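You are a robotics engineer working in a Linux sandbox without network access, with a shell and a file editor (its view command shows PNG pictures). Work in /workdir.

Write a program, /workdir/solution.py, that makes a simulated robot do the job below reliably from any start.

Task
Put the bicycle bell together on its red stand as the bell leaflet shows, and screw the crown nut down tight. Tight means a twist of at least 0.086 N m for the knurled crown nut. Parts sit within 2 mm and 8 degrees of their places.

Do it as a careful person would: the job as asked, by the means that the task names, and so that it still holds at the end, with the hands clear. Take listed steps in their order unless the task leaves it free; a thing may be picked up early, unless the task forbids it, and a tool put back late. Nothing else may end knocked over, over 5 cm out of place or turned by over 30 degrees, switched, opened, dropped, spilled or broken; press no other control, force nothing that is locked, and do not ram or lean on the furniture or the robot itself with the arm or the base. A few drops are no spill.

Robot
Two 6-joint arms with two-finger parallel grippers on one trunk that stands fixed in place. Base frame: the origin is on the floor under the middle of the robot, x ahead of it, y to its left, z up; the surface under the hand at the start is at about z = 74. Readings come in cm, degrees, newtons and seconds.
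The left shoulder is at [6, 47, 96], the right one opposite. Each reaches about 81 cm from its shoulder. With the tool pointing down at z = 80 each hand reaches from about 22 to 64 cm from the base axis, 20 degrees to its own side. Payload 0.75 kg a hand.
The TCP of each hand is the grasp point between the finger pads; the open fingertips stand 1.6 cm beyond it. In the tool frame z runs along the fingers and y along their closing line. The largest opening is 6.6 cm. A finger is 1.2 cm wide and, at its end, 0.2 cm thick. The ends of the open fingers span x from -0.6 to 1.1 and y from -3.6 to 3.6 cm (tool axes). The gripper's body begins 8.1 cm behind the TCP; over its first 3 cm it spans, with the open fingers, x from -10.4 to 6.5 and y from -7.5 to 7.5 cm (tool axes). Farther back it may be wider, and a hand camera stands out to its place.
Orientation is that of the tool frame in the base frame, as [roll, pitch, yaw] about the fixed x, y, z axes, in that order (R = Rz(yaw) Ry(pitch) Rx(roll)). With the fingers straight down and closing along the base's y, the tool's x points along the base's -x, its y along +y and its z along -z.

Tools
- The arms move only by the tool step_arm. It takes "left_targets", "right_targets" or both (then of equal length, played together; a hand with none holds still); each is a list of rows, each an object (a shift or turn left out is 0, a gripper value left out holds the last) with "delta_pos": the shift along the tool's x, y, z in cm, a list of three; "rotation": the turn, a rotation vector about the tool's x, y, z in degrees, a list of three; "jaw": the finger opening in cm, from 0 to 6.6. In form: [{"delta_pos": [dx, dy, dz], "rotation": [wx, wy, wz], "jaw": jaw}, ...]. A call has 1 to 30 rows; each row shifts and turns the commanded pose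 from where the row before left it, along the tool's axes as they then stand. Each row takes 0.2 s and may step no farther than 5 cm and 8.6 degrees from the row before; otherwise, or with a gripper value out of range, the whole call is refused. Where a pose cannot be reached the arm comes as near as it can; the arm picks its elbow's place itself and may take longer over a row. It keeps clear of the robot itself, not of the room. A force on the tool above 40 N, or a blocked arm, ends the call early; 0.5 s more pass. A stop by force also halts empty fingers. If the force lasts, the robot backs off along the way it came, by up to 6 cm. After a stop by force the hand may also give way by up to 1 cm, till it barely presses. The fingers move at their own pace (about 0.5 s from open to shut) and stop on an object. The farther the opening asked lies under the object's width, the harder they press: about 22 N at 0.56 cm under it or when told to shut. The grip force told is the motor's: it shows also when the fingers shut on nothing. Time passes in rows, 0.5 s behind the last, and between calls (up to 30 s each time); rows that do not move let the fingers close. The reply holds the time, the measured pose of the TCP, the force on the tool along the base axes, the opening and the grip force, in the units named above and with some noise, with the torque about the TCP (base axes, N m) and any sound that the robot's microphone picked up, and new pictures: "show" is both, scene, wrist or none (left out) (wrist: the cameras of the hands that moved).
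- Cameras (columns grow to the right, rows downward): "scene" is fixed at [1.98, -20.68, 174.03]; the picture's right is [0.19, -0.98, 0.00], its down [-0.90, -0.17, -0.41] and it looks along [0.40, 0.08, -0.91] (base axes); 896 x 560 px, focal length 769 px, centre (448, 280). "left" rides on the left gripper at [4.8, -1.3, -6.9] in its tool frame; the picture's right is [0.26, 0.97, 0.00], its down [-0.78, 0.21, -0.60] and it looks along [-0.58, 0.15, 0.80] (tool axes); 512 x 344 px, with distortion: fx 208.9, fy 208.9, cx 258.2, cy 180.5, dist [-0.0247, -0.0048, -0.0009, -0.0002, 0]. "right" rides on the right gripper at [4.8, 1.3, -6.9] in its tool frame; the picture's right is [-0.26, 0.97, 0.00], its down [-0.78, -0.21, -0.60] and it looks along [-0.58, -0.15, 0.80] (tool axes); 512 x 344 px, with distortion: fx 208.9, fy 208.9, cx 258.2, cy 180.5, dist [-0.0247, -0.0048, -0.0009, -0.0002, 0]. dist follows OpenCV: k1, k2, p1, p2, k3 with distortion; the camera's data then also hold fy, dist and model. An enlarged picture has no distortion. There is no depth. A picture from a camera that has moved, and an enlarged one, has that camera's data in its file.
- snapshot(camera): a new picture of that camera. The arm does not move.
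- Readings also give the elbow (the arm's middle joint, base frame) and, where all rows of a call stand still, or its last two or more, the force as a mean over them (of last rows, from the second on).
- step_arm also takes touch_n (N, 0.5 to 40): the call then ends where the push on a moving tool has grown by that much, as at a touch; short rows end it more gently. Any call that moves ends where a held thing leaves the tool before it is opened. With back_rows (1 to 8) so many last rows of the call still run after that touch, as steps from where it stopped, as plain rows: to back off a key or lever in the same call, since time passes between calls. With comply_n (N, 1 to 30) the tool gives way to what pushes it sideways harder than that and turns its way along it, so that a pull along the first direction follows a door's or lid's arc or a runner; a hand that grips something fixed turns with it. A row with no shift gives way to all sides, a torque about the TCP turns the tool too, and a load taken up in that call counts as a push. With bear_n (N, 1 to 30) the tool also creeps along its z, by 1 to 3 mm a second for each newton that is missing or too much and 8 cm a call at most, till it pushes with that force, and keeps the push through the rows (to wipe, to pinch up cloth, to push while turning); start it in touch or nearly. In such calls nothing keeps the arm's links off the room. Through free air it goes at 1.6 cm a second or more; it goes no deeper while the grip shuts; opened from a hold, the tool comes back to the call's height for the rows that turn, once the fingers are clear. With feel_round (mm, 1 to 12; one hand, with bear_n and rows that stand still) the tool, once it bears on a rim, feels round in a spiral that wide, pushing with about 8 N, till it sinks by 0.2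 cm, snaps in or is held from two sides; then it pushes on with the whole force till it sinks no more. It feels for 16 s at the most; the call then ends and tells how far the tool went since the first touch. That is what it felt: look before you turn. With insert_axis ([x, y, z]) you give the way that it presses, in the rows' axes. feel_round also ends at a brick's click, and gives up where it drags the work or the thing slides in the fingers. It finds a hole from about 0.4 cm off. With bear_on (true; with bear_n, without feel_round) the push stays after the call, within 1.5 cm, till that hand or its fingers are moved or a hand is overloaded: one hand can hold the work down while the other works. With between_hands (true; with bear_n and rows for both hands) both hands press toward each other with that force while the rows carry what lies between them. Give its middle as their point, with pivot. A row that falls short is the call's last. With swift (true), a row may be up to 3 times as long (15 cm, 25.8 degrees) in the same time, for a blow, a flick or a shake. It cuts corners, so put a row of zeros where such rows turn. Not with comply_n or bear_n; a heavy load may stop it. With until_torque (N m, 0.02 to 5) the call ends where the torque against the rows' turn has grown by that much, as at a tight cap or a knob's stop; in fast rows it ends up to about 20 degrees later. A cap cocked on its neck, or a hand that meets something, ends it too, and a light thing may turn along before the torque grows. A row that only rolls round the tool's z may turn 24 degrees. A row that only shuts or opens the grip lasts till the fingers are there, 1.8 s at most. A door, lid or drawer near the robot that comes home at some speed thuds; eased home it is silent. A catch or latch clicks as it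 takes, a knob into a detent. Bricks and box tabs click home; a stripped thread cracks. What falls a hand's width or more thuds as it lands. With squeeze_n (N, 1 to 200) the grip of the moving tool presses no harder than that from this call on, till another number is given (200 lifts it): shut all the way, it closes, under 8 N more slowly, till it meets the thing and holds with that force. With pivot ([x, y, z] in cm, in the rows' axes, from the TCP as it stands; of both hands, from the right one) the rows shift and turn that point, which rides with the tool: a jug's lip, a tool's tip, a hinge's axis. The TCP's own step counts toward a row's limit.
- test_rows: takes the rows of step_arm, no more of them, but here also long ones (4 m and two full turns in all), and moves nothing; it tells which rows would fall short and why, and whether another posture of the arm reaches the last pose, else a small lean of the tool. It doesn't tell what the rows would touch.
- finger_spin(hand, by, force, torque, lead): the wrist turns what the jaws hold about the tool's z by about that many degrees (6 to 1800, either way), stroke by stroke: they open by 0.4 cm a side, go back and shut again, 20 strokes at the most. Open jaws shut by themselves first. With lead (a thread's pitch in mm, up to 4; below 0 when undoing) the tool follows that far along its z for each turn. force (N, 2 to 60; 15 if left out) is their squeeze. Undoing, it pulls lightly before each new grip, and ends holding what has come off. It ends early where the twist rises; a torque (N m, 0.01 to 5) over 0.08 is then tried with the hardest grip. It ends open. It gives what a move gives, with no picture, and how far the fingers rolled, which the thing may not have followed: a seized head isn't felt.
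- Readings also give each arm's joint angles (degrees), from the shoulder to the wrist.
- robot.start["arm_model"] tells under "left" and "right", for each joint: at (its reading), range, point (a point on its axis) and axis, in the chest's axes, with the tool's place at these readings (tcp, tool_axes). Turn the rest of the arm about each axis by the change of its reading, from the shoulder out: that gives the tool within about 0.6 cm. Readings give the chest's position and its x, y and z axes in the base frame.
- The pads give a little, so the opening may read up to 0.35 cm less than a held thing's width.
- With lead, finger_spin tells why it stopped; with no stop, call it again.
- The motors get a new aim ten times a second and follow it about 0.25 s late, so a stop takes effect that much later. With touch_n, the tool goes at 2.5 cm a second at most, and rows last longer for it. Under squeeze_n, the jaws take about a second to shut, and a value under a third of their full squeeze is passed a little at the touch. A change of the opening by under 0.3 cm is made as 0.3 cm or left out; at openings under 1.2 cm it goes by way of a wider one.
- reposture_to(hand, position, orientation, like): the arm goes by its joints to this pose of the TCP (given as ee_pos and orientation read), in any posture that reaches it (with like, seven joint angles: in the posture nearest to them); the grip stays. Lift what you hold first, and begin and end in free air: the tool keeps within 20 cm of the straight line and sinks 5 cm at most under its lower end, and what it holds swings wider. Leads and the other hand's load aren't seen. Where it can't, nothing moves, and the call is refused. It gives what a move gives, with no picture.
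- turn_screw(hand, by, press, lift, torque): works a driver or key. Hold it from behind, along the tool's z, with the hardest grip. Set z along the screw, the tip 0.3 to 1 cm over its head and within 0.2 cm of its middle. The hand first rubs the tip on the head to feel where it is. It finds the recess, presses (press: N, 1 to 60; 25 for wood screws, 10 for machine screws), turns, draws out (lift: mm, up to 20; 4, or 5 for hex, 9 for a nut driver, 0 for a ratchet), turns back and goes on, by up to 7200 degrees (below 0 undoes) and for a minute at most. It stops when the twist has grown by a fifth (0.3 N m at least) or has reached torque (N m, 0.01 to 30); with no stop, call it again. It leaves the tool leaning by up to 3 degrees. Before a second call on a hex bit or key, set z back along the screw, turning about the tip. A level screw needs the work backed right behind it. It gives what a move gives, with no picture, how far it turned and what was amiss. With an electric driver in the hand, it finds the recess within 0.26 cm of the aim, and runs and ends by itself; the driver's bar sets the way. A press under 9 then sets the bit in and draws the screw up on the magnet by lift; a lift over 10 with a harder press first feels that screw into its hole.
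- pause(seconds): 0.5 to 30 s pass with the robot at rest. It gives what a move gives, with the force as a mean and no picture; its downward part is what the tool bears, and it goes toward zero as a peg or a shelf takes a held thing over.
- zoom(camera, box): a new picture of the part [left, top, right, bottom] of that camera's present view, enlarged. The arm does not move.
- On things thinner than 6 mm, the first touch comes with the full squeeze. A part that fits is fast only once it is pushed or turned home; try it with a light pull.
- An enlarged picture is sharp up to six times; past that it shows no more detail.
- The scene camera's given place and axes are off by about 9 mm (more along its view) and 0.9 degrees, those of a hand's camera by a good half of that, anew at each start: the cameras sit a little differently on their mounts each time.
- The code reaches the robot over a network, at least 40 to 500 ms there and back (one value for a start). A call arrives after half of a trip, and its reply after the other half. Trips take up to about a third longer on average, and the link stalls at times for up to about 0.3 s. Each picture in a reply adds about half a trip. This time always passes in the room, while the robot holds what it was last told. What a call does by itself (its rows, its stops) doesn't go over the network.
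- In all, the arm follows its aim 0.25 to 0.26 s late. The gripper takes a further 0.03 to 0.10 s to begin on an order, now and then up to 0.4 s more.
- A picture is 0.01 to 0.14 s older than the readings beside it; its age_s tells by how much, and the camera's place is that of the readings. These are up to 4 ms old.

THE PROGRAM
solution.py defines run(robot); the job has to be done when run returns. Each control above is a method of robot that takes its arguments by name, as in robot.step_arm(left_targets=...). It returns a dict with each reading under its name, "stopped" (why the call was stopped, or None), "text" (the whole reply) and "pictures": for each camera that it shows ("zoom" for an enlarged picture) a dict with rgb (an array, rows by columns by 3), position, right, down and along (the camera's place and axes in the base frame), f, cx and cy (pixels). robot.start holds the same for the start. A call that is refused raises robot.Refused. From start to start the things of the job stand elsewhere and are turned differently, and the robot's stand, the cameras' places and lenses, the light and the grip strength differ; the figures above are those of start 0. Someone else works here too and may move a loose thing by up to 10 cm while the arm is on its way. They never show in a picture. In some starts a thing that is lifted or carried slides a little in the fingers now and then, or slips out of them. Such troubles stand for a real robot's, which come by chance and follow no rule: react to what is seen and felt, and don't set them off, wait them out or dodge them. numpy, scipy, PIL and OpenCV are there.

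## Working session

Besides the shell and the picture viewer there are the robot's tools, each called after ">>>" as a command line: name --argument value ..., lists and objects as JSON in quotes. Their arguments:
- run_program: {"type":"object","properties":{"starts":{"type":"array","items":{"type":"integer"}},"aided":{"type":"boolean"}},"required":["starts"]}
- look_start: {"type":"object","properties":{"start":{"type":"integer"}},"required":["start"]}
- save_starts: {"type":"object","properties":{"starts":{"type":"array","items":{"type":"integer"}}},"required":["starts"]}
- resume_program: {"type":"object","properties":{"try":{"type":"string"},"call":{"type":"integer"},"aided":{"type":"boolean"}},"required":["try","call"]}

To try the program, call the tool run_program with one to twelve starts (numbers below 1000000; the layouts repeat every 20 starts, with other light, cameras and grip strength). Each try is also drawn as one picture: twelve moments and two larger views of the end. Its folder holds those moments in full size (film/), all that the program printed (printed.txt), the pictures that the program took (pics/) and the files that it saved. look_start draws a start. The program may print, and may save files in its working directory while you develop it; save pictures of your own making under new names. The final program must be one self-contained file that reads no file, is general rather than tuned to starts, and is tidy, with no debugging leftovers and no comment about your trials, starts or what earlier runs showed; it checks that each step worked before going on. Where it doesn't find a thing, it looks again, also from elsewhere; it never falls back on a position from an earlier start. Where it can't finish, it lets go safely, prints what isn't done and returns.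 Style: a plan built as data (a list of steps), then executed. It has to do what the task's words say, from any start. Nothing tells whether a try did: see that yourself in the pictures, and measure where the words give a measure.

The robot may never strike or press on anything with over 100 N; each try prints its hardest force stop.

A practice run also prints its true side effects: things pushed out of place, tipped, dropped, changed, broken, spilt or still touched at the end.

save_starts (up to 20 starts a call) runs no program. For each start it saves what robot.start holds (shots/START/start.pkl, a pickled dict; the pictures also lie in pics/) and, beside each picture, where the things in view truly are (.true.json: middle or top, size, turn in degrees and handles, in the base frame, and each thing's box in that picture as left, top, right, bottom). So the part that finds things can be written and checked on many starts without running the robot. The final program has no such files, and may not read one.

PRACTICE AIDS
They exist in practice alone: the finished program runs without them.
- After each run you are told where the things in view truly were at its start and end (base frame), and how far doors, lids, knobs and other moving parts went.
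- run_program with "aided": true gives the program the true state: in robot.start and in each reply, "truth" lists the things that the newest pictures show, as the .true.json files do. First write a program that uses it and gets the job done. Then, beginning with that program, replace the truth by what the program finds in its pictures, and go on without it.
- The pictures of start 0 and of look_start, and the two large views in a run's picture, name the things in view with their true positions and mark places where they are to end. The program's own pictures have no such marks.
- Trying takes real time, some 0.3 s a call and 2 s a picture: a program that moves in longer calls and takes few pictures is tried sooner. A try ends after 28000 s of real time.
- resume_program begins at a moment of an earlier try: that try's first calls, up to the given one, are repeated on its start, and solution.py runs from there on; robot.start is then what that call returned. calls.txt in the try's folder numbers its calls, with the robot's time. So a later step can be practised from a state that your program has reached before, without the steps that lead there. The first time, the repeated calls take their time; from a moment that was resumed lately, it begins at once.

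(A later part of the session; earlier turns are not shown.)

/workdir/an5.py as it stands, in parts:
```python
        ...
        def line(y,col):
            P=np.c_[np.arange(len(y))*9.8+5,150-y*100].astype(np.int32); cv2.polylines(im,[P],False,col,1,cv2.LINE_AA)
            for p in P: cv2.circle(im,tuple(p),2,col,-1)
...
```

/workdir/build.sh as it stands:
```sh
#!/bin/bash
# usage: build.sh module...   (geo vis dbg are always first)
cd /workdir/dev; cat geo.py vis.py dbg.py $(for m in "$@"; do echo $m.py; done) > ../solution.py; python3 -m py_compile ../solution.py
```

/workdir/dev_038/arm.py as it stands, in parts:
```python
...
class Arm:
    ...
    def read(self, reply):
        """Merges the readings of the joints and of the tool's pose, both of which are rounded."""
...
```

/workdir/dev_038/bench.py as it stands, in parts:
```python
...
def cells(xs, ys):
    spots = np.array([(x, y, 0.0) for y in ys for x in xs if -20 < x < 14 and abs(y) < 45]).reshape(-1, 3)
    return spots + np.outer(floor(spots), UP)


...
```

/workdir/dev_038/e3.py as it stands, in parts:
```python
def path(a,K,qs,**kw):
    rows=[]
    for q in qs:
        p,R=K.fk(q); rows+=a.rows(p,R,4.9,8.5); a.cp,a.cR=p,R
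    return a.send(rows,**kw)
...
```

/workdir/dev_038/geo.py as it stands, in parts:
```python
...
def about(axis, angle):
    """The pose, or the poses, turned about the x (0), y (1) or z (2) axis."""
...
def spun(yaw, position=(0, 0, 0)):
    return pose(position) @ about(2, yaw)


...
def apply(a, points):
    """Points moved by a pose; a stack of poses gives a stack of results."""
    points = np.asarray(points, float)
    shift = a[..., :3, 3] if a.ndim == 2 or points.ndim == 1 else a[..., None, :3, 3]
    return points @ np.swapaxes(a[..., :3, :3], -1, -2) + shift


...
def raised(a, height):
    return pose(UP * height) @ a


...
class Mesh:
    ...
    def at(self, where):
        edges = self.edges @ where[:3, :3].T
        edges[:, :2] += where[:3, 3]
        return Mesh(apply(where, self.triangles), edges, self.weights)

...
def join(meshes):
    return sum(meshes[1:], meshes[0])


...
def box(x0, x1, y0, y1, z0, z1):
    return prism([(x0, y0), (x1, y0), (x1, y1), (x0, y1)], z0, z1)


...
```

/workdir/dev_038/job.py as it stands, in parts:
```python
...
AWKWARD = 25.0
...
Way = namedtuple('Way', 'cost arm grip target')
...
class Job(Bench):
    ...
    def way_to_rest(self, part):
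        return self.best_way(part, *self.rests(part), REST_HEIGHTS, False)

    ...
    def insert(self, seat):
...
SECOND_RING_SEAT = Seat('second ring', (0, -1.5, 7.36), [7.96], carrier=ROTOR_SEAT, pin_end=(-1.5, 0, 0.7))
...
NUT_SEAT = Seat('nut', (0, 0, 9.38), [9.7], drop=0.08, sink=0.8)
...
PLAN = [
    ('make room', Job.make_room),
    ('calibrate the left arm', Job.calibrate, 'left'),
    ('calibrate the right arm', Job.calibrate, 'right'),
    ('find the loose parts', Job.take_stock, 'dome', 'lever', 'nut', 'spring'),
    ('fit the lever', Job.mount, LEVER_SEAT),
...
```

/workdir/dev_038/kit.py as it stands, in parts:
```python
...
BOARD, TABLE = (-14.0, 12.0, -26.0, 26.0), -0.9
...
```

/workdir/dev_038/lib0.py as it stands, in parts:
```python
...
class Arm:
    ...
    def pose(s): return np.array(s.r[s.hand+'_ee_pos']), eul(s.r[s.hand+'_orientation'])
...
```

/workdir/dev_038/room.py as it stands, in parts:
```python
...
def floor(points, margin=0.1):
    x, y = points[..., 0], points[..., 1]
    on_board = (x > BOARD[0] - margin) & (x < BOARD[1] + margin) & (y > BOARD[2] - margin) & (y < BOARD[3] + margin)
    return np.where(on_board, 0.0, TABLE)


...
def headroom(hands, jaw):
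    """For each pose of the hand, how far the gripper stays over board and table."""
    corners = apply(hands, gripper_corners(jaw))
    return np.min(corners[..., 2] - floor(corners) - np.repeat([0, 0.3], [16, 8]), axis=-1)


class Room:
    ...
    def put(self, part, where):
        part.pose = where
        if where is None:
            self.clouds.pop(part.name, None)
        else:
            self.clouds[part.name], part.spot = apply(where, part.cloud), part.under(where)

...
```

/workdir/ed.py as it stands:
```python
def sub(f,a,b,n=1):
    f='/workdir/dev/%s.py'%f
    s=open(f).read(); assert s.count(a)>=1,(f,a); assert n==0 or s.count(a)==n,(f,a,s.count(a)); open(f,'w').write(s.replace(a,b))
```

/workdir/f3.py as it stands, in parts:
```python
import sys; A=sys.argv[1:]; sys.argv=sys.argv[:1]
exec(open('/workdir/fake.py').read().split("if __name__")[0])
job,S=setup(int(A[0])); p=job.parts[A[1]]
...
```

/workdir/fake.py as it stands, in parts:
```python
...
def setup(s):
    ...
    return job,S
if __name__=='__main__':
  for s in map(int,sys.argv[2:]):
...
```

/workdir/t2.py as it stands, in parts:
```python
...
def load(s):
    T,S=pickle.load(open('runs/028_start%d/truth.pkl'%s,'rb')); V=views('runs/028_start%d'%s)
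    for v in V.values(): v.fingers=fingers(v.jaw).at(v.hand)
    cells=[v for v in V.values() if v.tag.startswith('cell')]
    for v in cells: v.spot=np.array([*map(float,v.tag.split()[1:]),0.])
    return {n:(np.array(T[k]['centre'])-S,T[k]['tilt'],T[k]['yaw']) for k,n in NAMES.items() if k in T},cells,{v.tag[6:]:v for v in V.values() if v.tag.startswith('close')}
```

```bash
cd /workdir && grep -h "\] fingers " runs/03[3578]*/log.txt | sed -E 's/.*fingers \[([^]]*)\] \[([^]]*)\]/\1 \2/' | python3 -c "
import sys,numpy as np
a=np.array([list(map(float,l.split())) for l in sys.stdin]); g=a[a[:,8:].min(1)>.65]; print(len(a),len(g)); print(g[:,:6].mean(0).round(2),g[:,:6].std(0).round(2),np.abs(g[:,:6]).max(0), np.sort(g[:,8:].min(1))[:8]); print(a[a[:,8:].min(1)<=.65])"
python3 - <<'E'
import pickle,numpy as np,cv2
ims=[]
for s,S in ((14,(39,-9)),(3,(39,6))):
    st=pickle.load(open('shots/%d/start.pkl'%s,'rb')); p=st['pictures']['scene']
    im=cv2.resize(p['rgb'][:,:,::-1],None,fx=2,fy=2,interpolation=cv2.INTER_CUBIC)
    def pr(x,y,z=74.0):
        d=np.array([x+S[0],y+S[1],z])-p['position']; w=d@p['along']
        return int(2*(p['cx']+p['f']*(d@p['right'])/w)),int(2*(p['cy']+p['f']*(d@p['down'])/w))
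    for x in (12,16,20,24,-14,-24,-34): cv2.line(im,pr(x,-50),pr(x,50),(0,255,0),1); cv2.putText(im,str(x),pr(x,0),0,.5,(0,255,255),1)
    for y in (-45,-26,-6,16,26,45): cv2.line(im,pr(-34,y),pr(30,y),(255,255,0),1)
    ims.append(cv2.resize(im,None,fx=.6,fy=.6,interpolation=cv2.INTER_AREA))
cv2.imwrite('pics/a.png',np.vstack(ims))
E
```

```text
92 88
[-0.02  0.02 -0.1  -0.01 -0.42 -0.04] [0.45 0.3  0.47 0.45 0.35 0.36] [1.22  0.96  1.268 0.919 1.31  1.225] [0.674 0.685 0.719 0.725 0.732 0.74  0.746 0.752]
[[ 0.559  0.388  0.151 -0.482 -0.351 -0.137  0.925  0.528  0.57   0.851]
 [ 1.046 -0.037 -0.244 -0.298 -0.08  -0.26   0.398  0.132  0.136  0.365]
 [ 0.943  0.136  0.022 -0.163 -0.689  0.746  0.43   0.12   0.125  0.44 ]
 [ 0.962 -0.471 -0.048 -0.165  0.09  -0.69   0.537  0.244  0.244  0.529]]
```

View /workdir/pics/a.png

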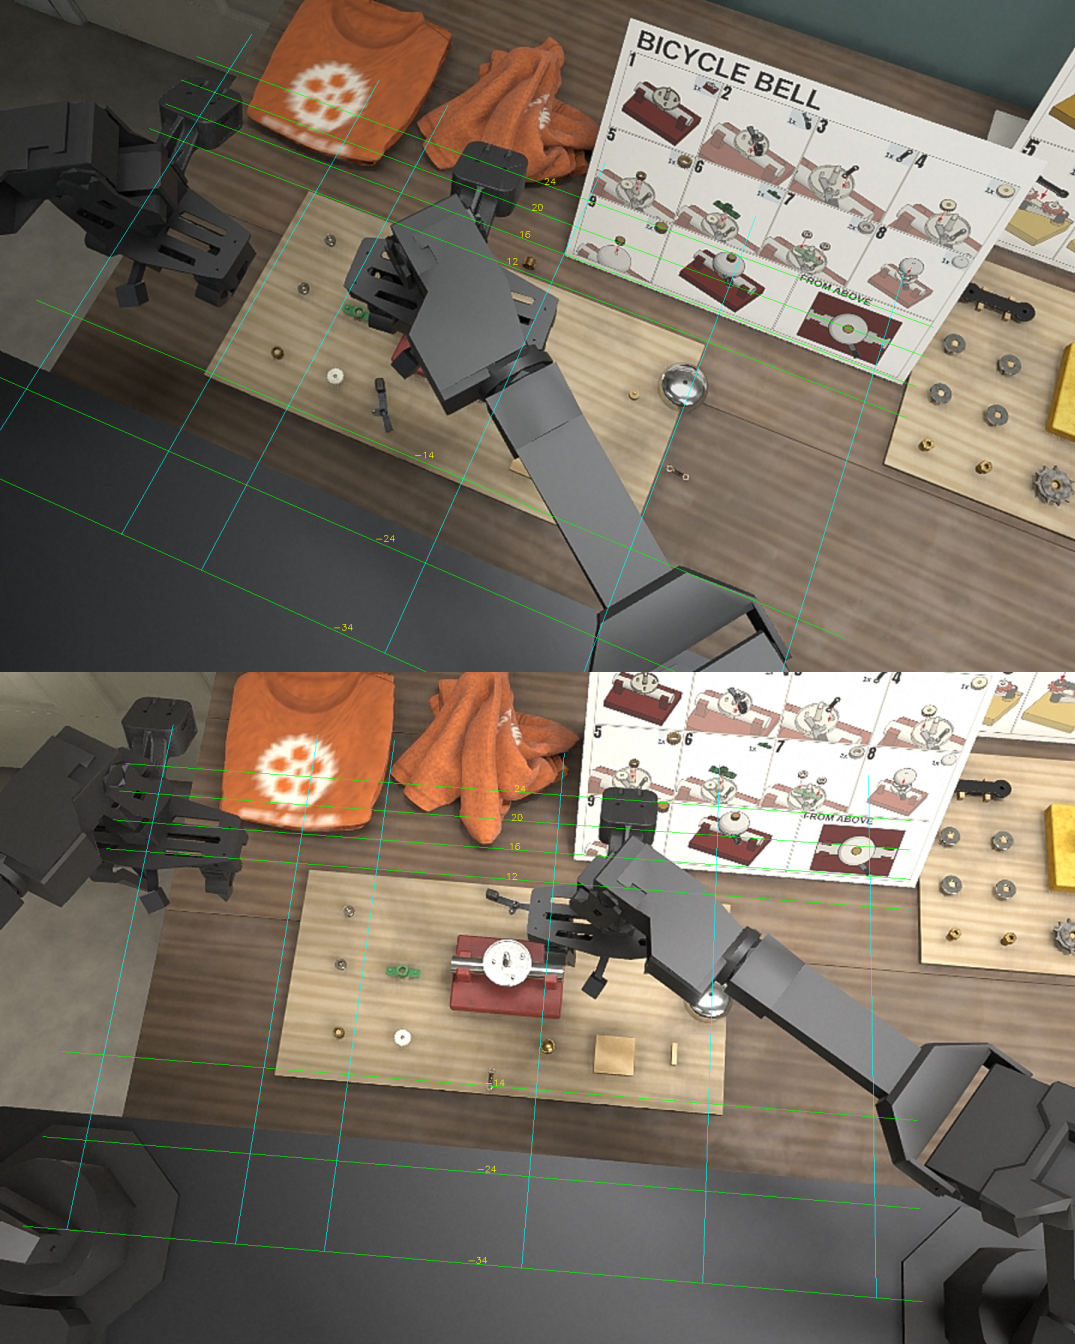

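```bash
cd /workdir && export OMP_NUM_THREADS=1 OPENBLAS_NUM_THREADS=1; cat > /tmp/e.py <<'E'
import sys; sys.path.insert(0,'/workdir')
from ed import sub
sub('kit', """SURROUNDINGS = box(0, 0.5, -50, -5, 0, 33).at(pose((16.2, 0, TABLE)) @ about(1, 36)) + box(16, 30, -5, 45, 4.5, 5)""",
"""SURROUNDINGS = join([box(0, 0.5, -50, -6, 0, 33).at(pose((16.2, 0, TABLE)) @ about(1, 36)),
                     box(21, 30, -6, 16, 4.5, 5), box(16, 30, 16, 45, 4.5, 5)])""")
sub('bench', """    spots = np.array([(x, y, 0.0) for y in ys for x in xs if -20 < x < 14 and abs(y) < 45]).reshape(-1, 3)
""", """    \"\"\"The spots of a grid that lie on the board or the open table.\"\"\"
    spots = [(x, y, 0.0) for y in ys for x in xs if -28 < x < (18 if -5 < y < 16 else 14) and abs(y) < 45]
    spots = np.array(spots).reshape(-1, 3)
""")
sub('bench', "cells((-16, -8, 0, 8, 13), range(-44, 37, 8))", "cells((-24, -16, -8, 0, 8, 13, 17), range(-44, 37, 8))")
sub('job', """# The highest cost of a way to move a part that is still worth trying.""", """# The highest cost of a way to a seat that is still worth trying. A way to the board may cost twice as much.""")
sub('job', """                 + AWKWARD * (headroom(hands, part.widths.min()) < 0))
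        numbers = np.flatnonzero(costs < AWKWARD)""", """                 + np.where(headroom(hands, part.widths.min()) < 0, np.inf, 0))
        numbers = np.flatnonzero(costs < 2 * AWKWARD)""")
sub('job', "best, picks, places = Way(AWKWARD, None, None, None), {None: 0}, {}", "best, picks, places = Way(AWKWARD if watch else 2 * AWKWARD, None, None, None), {None: 0}, {}")
sub('job', """                          + AWKWARD * (headroom(raised(hands, heights[-1]), widths.min()) < 0))""", """                          + np.where(headroom(raised(hands, heights[-1]), widths.min()) < 0, np.inf, 0))""")
E
python3 /tmp/e.py && ./build.sh arm kit find room cal bench job && cat > cover.py <<'E'
# where can a dropped part be fetched from?
import sys; argv=sys.argv; sys.argv=['x']
exec(open('/workdir/fake.py').read().split("if __name__")[0])
s=int(argv[1]); job,S=setup(s); print('start',s,S[:2])
for name,f,*a in PLAN:
    if f is Job.mount: job.room.put(job.parts[a[0].name],a[0].pose)
rng=np.random.default_rng(1)
for seat,tilt in ((NUT_SEAT,90),(SECOND_RING_SEAT,0)):
    part=job.parts[seat.name]; print(part.name); worst=0
    if part.name!='nut':
        for n in('dome','nut'): job.room.put(job.parts[n],None)
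    for x in (19,17,14,10,-11,-15.5,-22):
        row=[]
        for y in (34,24,12,-2,-14,-24,-36):
            if x>15 and not -5<y<16: row.append('   .'); continue
            w=spun(rng.uniform(0,360),(x,y,0))@about(0,tilt)@pose(-part.middle); p=apply(w,part.cloud); w=raised(w,floor(p).max()-p[:,2].min())
            job.room.put(part,w); t=time.time()
            way=job.way_to_rest(part); worst=max(worst,time.time()-t)
            row.append('%4d'%way.cost if way else '   X')
        print('%5.1f'%x,*row)
    print('slowest %.1f'%worst)
E
(python3 cover.py 14 > /tmp/c1.txt 2>&1 & python3 cover.py 6 > /tmp/c2.txt 2>&1; wait); paste /tmp/c1.txt /tmp/c2.txt | expand -t 48
```

```text
start 14 [39. -9.]                              start 6 [49.  6.]
nut                                             nut
 19.0    .    .   16    6    .    .    .         19.0    .    .   17    X    .    .    .
 17.0    .    .   15    7    .    .    .         17.0    .    .   16    X    .    .    .
 14.0   12    8    7   13    6    9    8         14.0   12    9    7    X    X    6    4
 10.0    3    5    5    9    5    7    7         10.0    2    7    5    X   14    7    7
-11.0    3    3    6    9    X    5    6        -11.0    3    2    4    9    6    4    4
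-15.5    8    X    4    7    X    X    3        -15.5    7    6    4    6    6    5    3
-22.0    X    3    X    X    X    X    X        -22.0    7    9    7    8    4    5    3
slowest 1.6                                     slowest 0.6
second ring                                     second ring
 19.0    .    .    X    3    .    .    .         19.0    .    .    X    X    .    .    .
 17.0    .    .    X    3    .    .    .         17.0    .    .    X    X    .    .    .
 14.0    2    2    3    2    1    1    1         14.0    2    2    4    X    X    4    3
 10.0    1    1    2    2    1    1    1         10.0    2    2    2    X    X    3    2
-11.0    1    1    1    1    2    2    2        -11.0    2    2    2    2    3    2    2
-15.5    2    2    2    2    2    2    2        -15.5    2    2    2    2    2    2    2
-22.0    X    X    X    X    X    X    X        -22.0    2    2    2    2    2    2    2
slowest 2.0                                     slowest 2.4
```

```bash
cd /workdir && cat m.py; grep -n "^def \|^class " tools.py; sed -n '/^def views/,/^def /p' tools.py | head -30
```

```text
from tools import *
def sheet(ims,cols,out='pics/a.png'):
    h,w=ims[0].shape[:2]; ims=list(ims)+[np.zeros_like(ims[0])]*(-len(ims)%cols)
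    cv2.imwrite(out,np.vstack([np.hstack(ims[i:i+cols]) for i in range(0,len(ims),cols)]))
def lab(im,t):
    im=np.ascontiguousarray(im); cv2.putText(im,t,(4,16),0,.55,(0,255,255),1,cv2.LINE_AA); return im
def gam(im,g): return (255*(im/255.)**g).astype(np.uint8)
if __name__=='__main__':
    ims=[]
    for r in sys.argv[3:]:
        for v in views('runs/'+r).values():
            if v.tag in sys.argv[1].split(','): ims.append(lab(gam(v.rgb[:,:,::-1],float(sys.argv[2])),'%s %d %s'%(r,v.n,v.tag)))
    sheet(ims,4 if len(ims)>9 else 3)
def rect(v,T,ext,k=150,g=.7,step=.5):
    """picture of the plane z=0 of pose T; ext=(x0,x1,y0,y1)"""
    x0,x1,y0,y1=ext; X,Y=np.meshgrid(np.arange(x0,x1,1/k),np.arange(y1,y0,-1/k))
    uv=v.project(apply(T,np.stack([X,Y,0*X],-1).reshape(-1,3)))[0].reshape(*X.shape,2).astype(np.float32)
    im=gam(cv2.remap(v.rgb[:,:,::-1],uv,None,cv2.INTER_CUBIC),g)
    for x in np.arange(np.ceil(x0/step)*step,x1,step):
        for y in np.arange(np.ceil(y0/step)*step,y1,step): cv2.drawMarker(im,(int((x-x0)*k),int((y1-y)*k)),(0,0,255) if x or y else (255,0,0),0,7)
        cv2.putText(im,'%g'%x,(int((x-x0)*k)-8,im.shape[0]-4),0,.4,(255,0,0))
    for y in np.arange(np.ceil(y0/step)*step,y1,step): cv2.putText(im,'%g'%y,(2,int((y1-y)*k)+4),0,.4,(255,0,0))
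    return im
def tri(items):
    A=np.zeros((3,3)); b=np.zeros(3)
    for v,p in items:
        d=unit(v.rays(p)); M=np.eye(3)-np.outer(d,d); A+=M; b+=M@v.eye
    return np.linalg.solve(A,b)
5:def loadviews(run):
12:def overlay(v,mesh,cover=None,k=2,crop=None,text='',gain=1.):
21:def bundle(groups,build,par,free,widths=(3,2,1.5,1,1),prior=.1,cover=None):
44:def general(par,free,items,widths,verbose=True):
61:def six(par,n): return np.array([par[n+str(i)] for i in range(6)])
62:def addsix(par,free,n,sg,val=np.zeros(6)):
64:def stream(path):
70:def views(run):
def views(run):
    V={}
    for d in stream(run+'/views.pkl'):
        d['rgb']=cv2.imdecode(d['png'],1); v=View(d,d['camera']); v.d=d; v.n=d['n']; v.tag=d['tag']; v.q=d['q']; v.hand=d['hand']; v.jaw=d['jaw']; v.t=d.get('t',0); V[v.n]=v
    return V
```

```bash
cd /workdir && grep -n "def find_fingertips" -A70 dev/cal.py
```

```text
66:def find_fingertips(arm, room):
67-    """Measures where the fingers are from the camera, with the bare board behind them."""
68-    for y in (17, 10, 22):
69-        spot = np.array([-3.0, y * arm.side, 0])
70-        room.go(arm, room.vantage(arm, spot, 17, lambda sight, q: np.abs(q[:, 5]) / 200 - sight[:, 2]))
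71-        seen = []
72-        for jaw in (2.0, WIDEST):
73-            arm.grip(jaw)
74-            view = arm.picture(apply(arm.pose, (-0.6, 0, -0.8)), 6.5 if jaw > 3 else 4)
75-            seen.append((view, arm.jaw))
76-        step, covariance = np.zeros(6), np.diag([0.4, 0.4, 0.5, 0.6, 0.6, 0.6]) ** 2
77-        scores = []
78-        for view, jaw in seen[::-1] + seen:
79-            view.camera = inverse(arm.palm)
80-            belief = Belief(nudge(step, np.zeros(3)), covariance)
81-            match = best_fit(view, fingers(jaw, 2), belief.pose, covariance + 1e-5 * np.eye(6), 0.8, 6)
82-            scores.append(match.score)
83-            belief.take(match, 1e-5 * np.eye(6))
84-            step, covariance = gap(belief.pose, pose(), np.zeros(3)), belief.covariance
85-            show(view, fingers(jaw, 2).at(belief.pose), 'fingers %.2f' % match.score)  #D
86-        note('fingers', step, scores)  #D
87-        if min(scores[2:]) > 0.65:
88-            arm.palm = arm.palm @ belief.pose
89-            return
90-    raise Setback('the fingertips were not seen well enough')
```

```bash
cd /workdir && cat final.sh build.sh && wc -l dev/*.py && ls runs | tail -15
```

```text
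#!/bin/bash
cd /workdir/dev; cat geo.py vis.py arm.py kit.py find.py room.py cal.py bench.py job.py | sed -E 's/; spy\(.*\)  #D$/  #D/' | grep -v '#D$' > ../solution.py; python3 -m py_compile ../solution.py
#!/bin/bash
# usage: build.sh module...   (geo vis dbg are always first)
cd /workdir/dev; cat geo.py vis.py dbg.py $(for m in "$@"; do echo $m.py; done) > ../solution.py; python3 -m py_compile ../solution.py
   356 dev/arm.py
   227 dev/bench.py
    90 dev/cal.py
    27 dev/dbg.py
    23 dev/e1.py
    16 dev/e10.py
    37 dev/e11.py
    18 dev/e12.py
    26 dev/e13.py
    41 dev/e14.py
    27 dev/e15.py
    11 dev/e16.py
    49 dev/e17.py
    30 dev/e18.py
    37 dev/e19.py
    12 dev/e2.py
    17 dev/e20.py
    15 dev/e21.py
     5 dev/e22.py
    21 dev/e3.py
    21 dev/e4.py
    16 dev/e5.py
    34 dev/e6.py
     7 dev/e7.py
    19 dev/e8.py
    19 dev/e9.py
    33 dev/ex.py
   122 dev/find.py
   225 dev/geo.py
   526 dev/job.py
    27 dev/kin.py
   128 dev/kit.py
    54 dev/lib0.py
    19 dev/res.py
   109 dev/room.py
   223 dev/vis.py
  2667 total
037_start615
037_start616
037_start617
038_start701
038_start703
038_start706
038_start708
038_start709
038_start710
038_start712
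038_start713
038_start714
038_start717
038_start718
038_start719
```

```bash
cd /workdir && cat dev/geo.py dev/vis.py
```

```text
"""Puts the bicycle bell together on its red stand and screws the crown nut down tight.

Each hand's camera finds the stand and is calibrated against it. Models of the parts are then fitted to enlarged
pictures: to find a part, to measure how it lies in the fingers, and to check that it sits in its place.
PLAN, near the end, lists the steps in the order of the leaflet.

Lengths are in cm and angles in degrees. A pose is a 4 x 4 matrix, and a step is a shift followed by a rotation vector.
"""
from collections import namedtuple

import cv2
import numpy as np
from numpy.lib.stride_tricks import sliding_window_view
from scipy.optimize import least_squares, lsq_linear
from scipy.spatial import cKDTree
from scipy.spatial.transform import Rotation

UP = np.array([0.0, 0.0, 1.0])
RNG = np.random.default_rng(0)


# ---------------------------------------------------------------- poses

def unit(v):
    v = np.asarray(v, float)
    return v / np.maximum(np.linalg.norm(v, axis=-1, keepdims=True), 1e-12)


def turn(vector):
    return Rotation.from_rotvec(np.array(vector, float), degrees=True).as_matrix()


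def turn_vector(matrix):
    return Rotation.from_matrix(matrix).as_rotvec(degrees=True)


def pose(position=(0, 0, 0), axes=np.eye(3)):
    result = np.zeros(np.broadcast_shapes(np.shape(position)[:-1], np.shape(axes)[:-2]) + (4, 4))
    result[..., :3, :3], result[..., :3, 3], result[..., 3, 3] = axes, position, 1
    return result


def about(axis, angle):
    """The pose, or the poses, turned about the x (0), y (1) or z (2) axis."""
    i, j = (axis + 1) % 3, (axis + 2) % 3
    result = pose(np.zeros(np.shape(angle) + (3,)))
    result[..., i, i] = result[..., j, j] = np.cos(np.radians(angle))
    result[..., j, i] = np.sin(np.radians(angle))
    result[..., i, j] = -result[..., j, i]
    return result


def spun(yaw, position=(0, 0, 0)):
    return pose(position) @ about(2, yaw)


def inverse(a):
    return np.linalg.inv(a)


def apply(a, points):
    """Points moved by a pose; a stack of poses gives a stack of results."""
    points = np.asarray(points, float)
    shift = a[..., :3, 3] if a.ndim == 2 or points.ndim == 1 else a[..., None, :3, 3]
    return points @ np.swapaxes(a[..., :3, :3], -1, -2) + shift


def nudge(step, pivot):
    """The motion that turns by step[3:] about the pivot and then shifts by step[:3]."""
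    axes = turn(step[3:])
    return pose(pivot + step[:3] - axes @ pivot, axes)


def gap(a, b, pivot):
    """The step that takes the pose b to the pose a."""
    motion = a @ inverse(b)
    return np.r_[apply(motion, pivot) - pivot, turn_vector(motion[:3, :3])]


def between(start, end, count):
    """Poses on the straight way from one pose to another, without the first."""
    step = gap(end, start, start[:3, 3])
    return np.array([nudge(step * k / count, start[:3, 3]) @ start for k in range(1, count + 1)])


def raised(a, height):
    return pose(UP * height) @ a


def drawn_back(hand, height):
    """A pose of the hand, raised at right angles to its closing line."""
    return pose(height * unit(UP - hand[2, 1] * hand[:3, 1])) @ hand


def slant(a):
    return np.degrees(np.arccos(np.clip(a[..., 2, 2], -1, 1)))


def heading(a):
    return np.degrees(np.arctan2(a[1, 0] - a[0, 1], a[0, 0] + a[1, 1]))


def wrap(angle, period=360):
    return (angle + period / 2) % period - period / 2


# ---------------------------------------------------------------- meshes

class Mesh:
    """Triangles, and edges as (start, end, normal of one face, normal of the other).

    An edge's weights say how much it counts in a picture as an outline and as a crease."""

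    def __init__(self, triangles, edges, weights):
        self.triangles, self.edges, self.weights = triangles, edges, weights

    def __add__(self, other):
        return Mesh(np.concatenate([self.triangles, other.triangles]), np.concatenate([self.edges, other.edges]),
                    np.concatenate([self.weights, other.weights]))

    def at(self, where):
        edges = self.edges @ where[:3, :3].T
        edges[:, :2] += where[:3, 3]
        return Mesh(apply(where, self.triangles), edges, self.weights)

    def weighted(self, factor):
        return Mesh(self.triangles, self.edges, self.weights * factor)

    def over(self, height):
        return Mesh(self.triangles[self.triangles[..., 2].max(1) > height], self.edges, self.weights)

    def cloud(self, spacing):
        """Points spread over the surface."""
        a, b, c = self.triangles.transpose(1, 0, 2)
        area = np.cumsum(np.linalg.norm(np.cross(b - a, c - a), axis=1)) / 2
        count = int(4 * area[-1] / spacing ** 2) + 1
        face = np.searchsorted(area, np.linspace(0, area[-1], count, endpoint=False))
        share = np.random.default_rng(0).dirichlet([1, 1, 1], count)
        points = np.concatenate([np.einsum('nk,nkd->nd', share, self.triangles[face]), a])
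        return points[np.unique(np.round(points / spacing), axis=0, return_index=True)[1]]


def join(meshes):
    return sum(meshes[1:], meshes[0])


def loft(rings, crease=0.6):
    """The skin over a stack of anticlockwise rings of points."""
    a = np.asarray(rings, float)
    b = np.roll(a, -1, axis=1)
    normal = unit(np.cross(b[1:] - a[:-1], a[1:] - b[:-1]))
    edges = np.concatenate([np.stack(group, axis=2).reshape(-1, 4, 3) for group in (
        (a[1:-1], b[1:-1], normal[:-1], normal[1:]), (a[:-1], a[1:], np.roll(normal, 1, axis=1), normal))])
    bend = np.sum(edges[:, 2] * edges[:, 3], axis=1)
    real = (np.linalg.norm(edges[:, 0] - edges[:, 1], axis=1) > 1e-6) & (bend < 0.99999)
    triangles = np.concatenate([np.stack(group, axis=2).reshape(-1, 3, 3) for group in (
        (a[:-1], b[:-1], b[1:]), (a[:-1], b[1:], a[1:]))])
    sides = triangles[:, 1:] - triangles[:, :1]
    solid = np.linalg.norm(np.cross(sides[:, 0], sides[:, 1]), axis=1) > 1e-9
    weights = np.stack([np.ones(len(edges)), crease * (bend < 0.82)], axis=1)
    return Mesh(triangles[solid], edges[real], weights[real])


def circle(count, start=0.0, end=360.0):
    angle = np.radians(np.linspace(start, end, count, endpoint=end - start < 360))
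    return np.stack([np.cos(angle), np.sin(angle)], axis=1)


def lathe(profile, centre=(0, 0), count=24, crease=0.6):
    """A solid of revolution from (radius, z) pairs, which run outward below and inward above."""
    return loft([np.c_[radius * circle(count) + centre, np.full(count, z)] for radius, z in profile], crease)


def tube(inner, outer, bottom, top, centre=(0, 0), count=24):
    return lathe([(inner, bottom), (outer, bottom), (outer, top), (inner, top), (inner, bottom), (outer, bottom)],
                 centre, count)


def bush(inner, outer, top, chamfer=0.035):
    return lathe([(inner, 0), (outer, 0), (outer, top - chamfer), (outer - chamfer, top), (inner + chamfer, top),
                  (inner, top - chamfer), (inner, 0), (outer, 0)], count=32)


def pin(radius, bottom, top, chamfer, centre=(0, 0)):
    profile = [(0, bottom), (radius, bottom), (radius, top - chamfer), (radius - chamfer, top), (0, top)]
    return lathe(profile, centre, 20)


def prism(outline, bottom, top, middle=None):
    """An upright solid whose whole outline can be seen from its middle."""
    outline = np.asarray(outline, float)
    middle = np.tile(outline.mean(axis=0) if middle is None else middle, (len(outline), 1))
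    layers = ((middle, bottom), (outline, bottom), (outline, top), (middle, top))
    return loft([np.c_[ring, np.full(len(ring), z)] for ring, z in layers])


def teeth(angles, pitch, root, tip, foot, crest):
    """The outline of teeth that stand at these angles; foot and crest are their widths as shares of the pitch."""
    angle = np.radians(np.add.outer(angles, pitch / 2 * np.array([-foot, -crest, crest, foot])))
    radius = np.array([root, tip, tip, root])
    return np.stack([radius * np.cos(angle), radius * np.sin(angle)], axis=-1).reshape(-1, 2)


def cog(count, bore, root, tip, foot, crest, height):
    rim = teeth(np.arange(count) * 360 / count, 360 / count, root, tip, foot, crest)
    hole = bore * unit(rim)
    layers = ((hole, 0), (rim, 0), (rim, height), (hole, height), (hole, 0), (rim, 0))
    mesh = loft([np.c_[ring, np.full(len(ring), z)] for ring, z in layers])
    upright = np.abs(mesh.edges[:, 0, 2] - mesh.edges[:, 1, 2]) > 0
    return mesh.weighted(np.where(upright, 0.25, 1)[:, None])


def box(x0, x1, y0, y1, z0, z1):
    return prism([(x0, y0), (x1, y0), (x1, y1), (x0, y1)], z0, z1)


def soft_box(x0, x1, y0, y1, z0, z1, radius):
    """A box with rounded edges, which show only in its outline."""
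    corners = np.repeat([(x1 - radius, y1 - radius), (x0 + radius, y1 - radius),
                         (x0 + radius, y0 + radius), (x1 - radius, y0 + radius)], 3, axis=0)
    outward = np.concatenate([circle(3, start, start + 90) for start in (0, 90, 180, 270)])
    layers = [(corners + outward * radius * c, (z0 + radius if k < 3 else z1 - radius) + radius * s)
              for k, (c, s) in enumerate(np.r_[circle(3, -80, 0), circle(3, 0, 80)])]
    middle = np.tile(corners.mean(axis=0), (12, 1))
    return loft([np.c_[ring, np.full(12, z)] for ring, z in [(middle, z0), *layers, (middle, z1)]], 0)


# ---------------------------------------------------------------- pictures

# How much a picture's pose strays from the arm's readings, as a covariance of steps.
WOBBLE = np.diag([0.03, 0.03, 0.03, 0.1, 0.1, 0.1]) ** 2


def camera_pose(picture):
    left, _, right = np.linalg.svd(np.transpose([picture['right'], picture['down'], picture['along']]))
    return pose(picture['position'], left @ right)


class View:
    """A picture without distortion, and the pose of the camera that took it."""

    def __init__(self, picture, camera):
        self.rgb, self.camera = picture['rgb'], camera
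        self.f, self.centre = picture['f'], np.array([picture['cx'], picture['cy']]) - 0.5
        self.size = np.array(self.rgb.shape[1::-1])
        smooth = cv2.GaussianBlur(self.rgb.astype(np.float32), (0, 0), 1.0)
        self.slopes = [cv2.Sobel(smooth, cv2.CV_32F, dx, 1 - dx, scale=1 / 8) for dx in (1, 0)]

    @property
    def eye(self):
        return self.camera[:3, 3]

    def project(self, points):
        """Pixels and depths."""
        local = apply(inverse(self.camera), points)
        return self.centre + self.f * local[..., :2] / np.maximum(local[..., 2:], 0.1), local[..., 2]

    def rays(self, pixels):
        flat = (np.asarray(pixels, float) - self.centre) / self.f
        return np.concatenate([flat, np.ones_like(flat[..., :1])], axis=-1) @ self.camera[:3, :3].T

    def on_level(self, pixels, z):
        rays = self.rays(pixels)
        return self.eye + rays * (z - self.eye[2]) / rays[..., 2:]

    def inside(self, pixels, margin=3):
        return np.all((pixels >= margin) & (pixels < self.size - 1 - margin), axis=-1)

    def facing(self, mesh):
        """The mesh's triangles that face the camera, as pixels and depths."""
        a, b, c = mesh.triangles.transpose(1, 0, 2)
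        pixels, depth = self.project(mesh.triangles[np.sum(np.cross(b - a, c - a) * (self.eye - a), 1) > 0])
        keep = (depth.min(1) > 0.5) & np.all((pixels.max(1) > 0) & (pixels.min(1) < self.size), axis=1)
        return pixels[keep], depth[keep]

    def hidden(self, points, mesh):
        pixels, depth = self.project(points)
        corners, corner_depth = self.facing(mesh)
        low, high = corners.min(1), corners.max(1)
        u, v = pixels[:, :1], pixels[:, 1:]
        i, j = np.nonzero((u > low[:, 0]) & (u < high[:, 0]) & (v > low[:, 1]) & (v < high[:, 1]))
        spokes = corners[j] - pixels[i, None]
        a, b = np.roll(spokes, -1, axis=1), np.roll(spokes, -2, axis=1)
        share = a[..., 1] * b[..., 0] - a[..., 0] * b[..., 1]
        share /= np.maximum(share.sum(1, keepdims=True), 1e-9)
        covered = (share.min(1) >= 0) & (np.sum(share / corner_depth[j], 1) * (depth[i] - 0.04) > 1)
        return np.isin(np.arange(len(points)), i[covered])

    def mask(self, mesh):
        image = np.zeros(self.rgb.shape[:2], np.uint8)
        for corners in np.round(self.facing(mesh)[0] * 8).astype(np.int32):
            cv2.fillConvexPoly(image, corners, 1, shift=3)
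        return image > 0

    def outline(self, mesh, cover=None, spacing=4.0):
        """Points on the edges that can be seen: points, normals in the picture, weights, edge numbers, shares."""
        start, end, left, right = mesh.edges.transpose(1, 0, 2)
        sight = self.eye - (start + end) / 2
        faces = (np.sum(left * sight, 1) > 0).astype(int) + (np.sum(right * sight, 1) > 0)
        weight = np.where(faces == 1, mesh.weights[:, 0], mesh.weights[:, 1] * (faces == 2))
        (a, depth_a), (b, depth_b) = self.project(start), self.project(end)
        length = np.linalg.norm(b - a, axis=1) * (weight > 0) * (np.minimum(depth_a, depth_b) > 1)
        total = np.cumsum(length)
        marks = np.arange(spacing / 2, total[-1], spacing)
        edge = np.searchsorted(total, marks)
        share = 1 - (total[edge] - marks) / length[edge]
        points = start[edge] + (end - start)[edge] * share[:, None]
        keep = self.inside(self.project(points)[0])
        keep[keep] = ~self.hidden(points[keep], mesh if cover is None else mesh + cover)
        edge = edge[keep]
        return points[keep], unit((b - a)[edge])[:, ::-1] * (1, -1), weight[edge], edge, share[keep]

    def steps(self, points, normals, reach):
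        """Where colour steps lie along each normal, in pixels from the point, and how clear they are (0 to 1)."""
        offsets = np.arange(-reach - 1, reach + 2)
        grid = (self.project(points)[0][:, None] + offsets[:, None] * normals[:, None]).astype(np.float32)
        gx, gy = (cv2.remap(slope, grid, None, cv2.INTER_LINEAR) for slope in self.slopes)
        nx, ny = normals.T[:, :, None, None]
        across, along = np.linalg.norm(gx * nx + gy * ny, axis=2), np.linalg.norm(gy * nx - gx * ny, axis=2)
        before, here, after = across[:, :-2], across[:, 1:-1], across[:, 2:]
        peak = (here >= before) & (here > after)
        clear = np.maximum(here - 1.3 * along[:, 1:-1], 0) ** 2
        fine = np.clip((after - before) / np.maximum(2 * (2 * here - before - after), 1e-6), -0.5, 0.5)
        return offsets[1:-1] + fine, peak * clear / (clear + 25)

    def rates(self, points, normals, pivot):
        """How far each point moves along its normal, in pixels, for each part of a step about the pivot."""
        pixels, depth = self.project(points)
        inward = -np.sum(normals * (pixels - self.centre), 1) / self.f
        push = np.c_[normals, inward] @ self.camera[:3, :3].T * (self.f / depth[:, None])
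        return np.c_[push, np.radians(np.cross(points - pivot, push))]


class Match:
    """Where a mesh fits the pictures, how much of its edge length is found there, and how sure that place is."""

    def __init__(self, where, score=0.0, count=0, information=None):
        self.pose, self.score, self.count, self.information = where, score, count, information


def gather(views, mesh, cover, pivot, reach, spacing):
    """Rates, weights, step offsets and step clearness for all edge points in all views."""
    found = []
    for view in views:
        points, normals, weight = view.outline(mesh, cover(view) if callable(cover) else cover, spacing)[:3]
        if len(points):
            found.append((view.rates(points, normals, pivot), weight, *view.steps(points, normals, reach)))
    return [np.concatenate(column) for column in zip(*found)] if found else None


def search(rates, weight, clear, spread, draws=1200):
    """The step, drawn from the spread, that brings most edge points onto colour steps."""
    reach = clear.shape[1] // 2
    values, vectors = np.linalg.eigh(spread.T @ (rates.T * weight) @ rates @ spread / weight.sum())
    basis, scale = spread @ vectors, np.sqrt(np.maximum(values, 1e-9))
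    rows = np.arange(len(rates)) * clear.shape[1]
    moves = (rates @ basis).T.astype(np.float32)
    best, width = np.zeros((1, len(scale))), max(scale.max() / 3.5, 1.0)
    jitter = np.ones(len(scale))
    while True:
        span = np.arange(-int(2.5 * width), int(2.5 * width) + 1)
        padded = np.pad(clear, ((0, 0), (span[-1], span[-1])))
        table = np.max([padded[:, k:k + clear.shape[1]] * np.exp(-0.5 * (offset / width) ** 2)
                        for k, offset in enumerate(span)], 0)
        table = ((table - table.mean(1, keepdims=True)) * weight[:, None]).astype(np.float32).ravel()
        trials = np.r_[best, best[RNG.integers(len(best), size=draws)] + RNG.normal(size=(draws, len(scale))) * jitter]
        cells = np.clip(trials.astype(np.float32) @ moves + reach + 0.5, 0, 2 * reach).astype(int) + rows
        merit = table[cells].sum(1) / weight.sum() - 0.002 * np.sum(trials ** 2, 1)
        best = trials[np.argsort(-merit)[:16]]
        if width <= 1.0:
            return basis @ best[0]
        jitter, width = np.minimum(0.6 * width / scale, 0.6), max(width * 0.6, 1.0)


def fit(views, mesh, guess, spread, cover=None, pivot=None, spacing=4.0):
    """Fits a mesh to pictures. The columns of spread are the likely steps about the pivot (one sigma each)."""
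    pivot = guess[:3, 3].copy() if pivot is None else pivot
    spread = np.diag(spread) if np.ndim(spread) == 1 else spread
    spread = spread[:, np.any(spread != 0, axis=0)]
    found = gather(views, mesh.at(guess), cover, pivot, 1, 3 * spacing)
    if found is None:
        return Match(guess)
    reach = int(np.clip(3 * np.sqrt(np.mean(np.sum((found[0] @ spread) ** 2, 1))) + 4, 6, 90))
    rates, weight, _, clear = gather(views, mesh.at(guess), cover, pivot, reach, 1.5 * spacing)
    amount = np.linalg.lstsq(spread, search(rates, weight, clear, spread), rcond=None)[0]
    for width in (2.0, 1.2, 0.9):
        step = spread @ amount
        found = gather(views, mesh.at(nudge(step, pivot) @ guess), cover, pivot + step[:3], 6, spacing)
        if found is None:
            return Match(guess)
        rates, weight, offsets, clear = found
        moves, base = rates @ spread, amount.copy()
        for _ in range(8):
            near = clear * np.exp(-0.5 * ((offsets - (moves @ (amount - base))[:, None]) / width) ** 2)
            total = near.sum(1)
            trust = 0.15 * weight * total / (total + 0.25)
            aim = np.sum(near * offsets, 1) / (total + 1e-9) + moves @ base
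            amount = np.linalg.solve((moves.T * trust) @ moves + np.eye(len(amount)), moves.T @ (trust * aim))
    score = np.sum(weight * near.max(1)) / weight.sum()
    return Match(nudge(spread @ amount, pivot) @ guess, score, weight.sum(), (rates.T * trust) @ rates)


class Belief:
    """A pose and the covariance of steps about its origin."""

    def __init__(self, where, covariance):
        self.pose, self.covariance = where, covariance

    def take(self, match, wobble):
        """Takes in a match that was fitted from this belief, widened by the wobble."""
        origin, wide = self.pose[:3, 3], self.covariance + wobble
        gain = self.covariance @ inverse(wide)
        narrow = inverse(inverse(wide) + match.information)
        self.pose = nudge(gain @ gap(match.pose, self.pose, origin), origin) @ self.pose
        self.covariance = self.covariance - gain @ (wide - narrow) @ gain.T


def best_fit(view, mesh, guess, covariance, enough, tries, **options):
    best, spread = Match(guess), np.linalg.cholesky(covariance)
    for _ in range(tries):
        match = fit([view], mesh, guess, spread, **options)
        if match.score > 0.2 and np.trace(covariance[:3, :3]) > 0.1:
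            match = fit([view], mesh, match.pose, np.array([0.1, 0.1, 0.1, 0.7, 0.7, 0.7]), **options)
        best = max(best, match, key=lambda m: m.score)
        if best.score > enough:
            break
    return best


def refit(view, mesh, guess, usual, unusual, cover, pivot, swings=()):
    """The fit within the usual spread about the guess, unless the unusual one or a swing holds a clearly better fit.

    One picture tells depth poorly, so a fit that differs mostly in depth has to be better by more."""
    options = {'cover': cover, 'pivot': pivot}
    near = best_fit(view, mesh, guess, usual, 0.55, 2, **options)
    far = best_fit(view, mesh, guess, usual + unusual, near.score + 0.15, 2 if near.score > 0.4 else 6, **options)
    for angle in swings if near.score < 0.5 else ():
        swung = best_fit(view, mesh, guess @ about(2, angle), usual + sigmas(0.1, 0.1, 0, 0, 0, 4), 0, 1, **options)
        far = max(far, swung, key=lambda match: match.score)
    far = best_fit(view, mesh, far.pose, usual, 0, 1, **options)
    step, sight = gap(far.pose, near.pose, pivot)[:3], unit(pivot - view.eye)
    depth = abs(step @ sight) - 2 * np.linalg.norm(np.cross(step, sight))
    _LOG['refit'] = '%.2f/%.2f n%d' % (near.score, far.score, near.count) + (' d%.2f' % depth if depth > .05 and far.score > near.score + .05 else '')  #D
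    return far if far.score > near.score + 0.05 + 0.55 * max(depth, 0) else near


def sigmas(*values):
    return np.diag(np.square(values))
```

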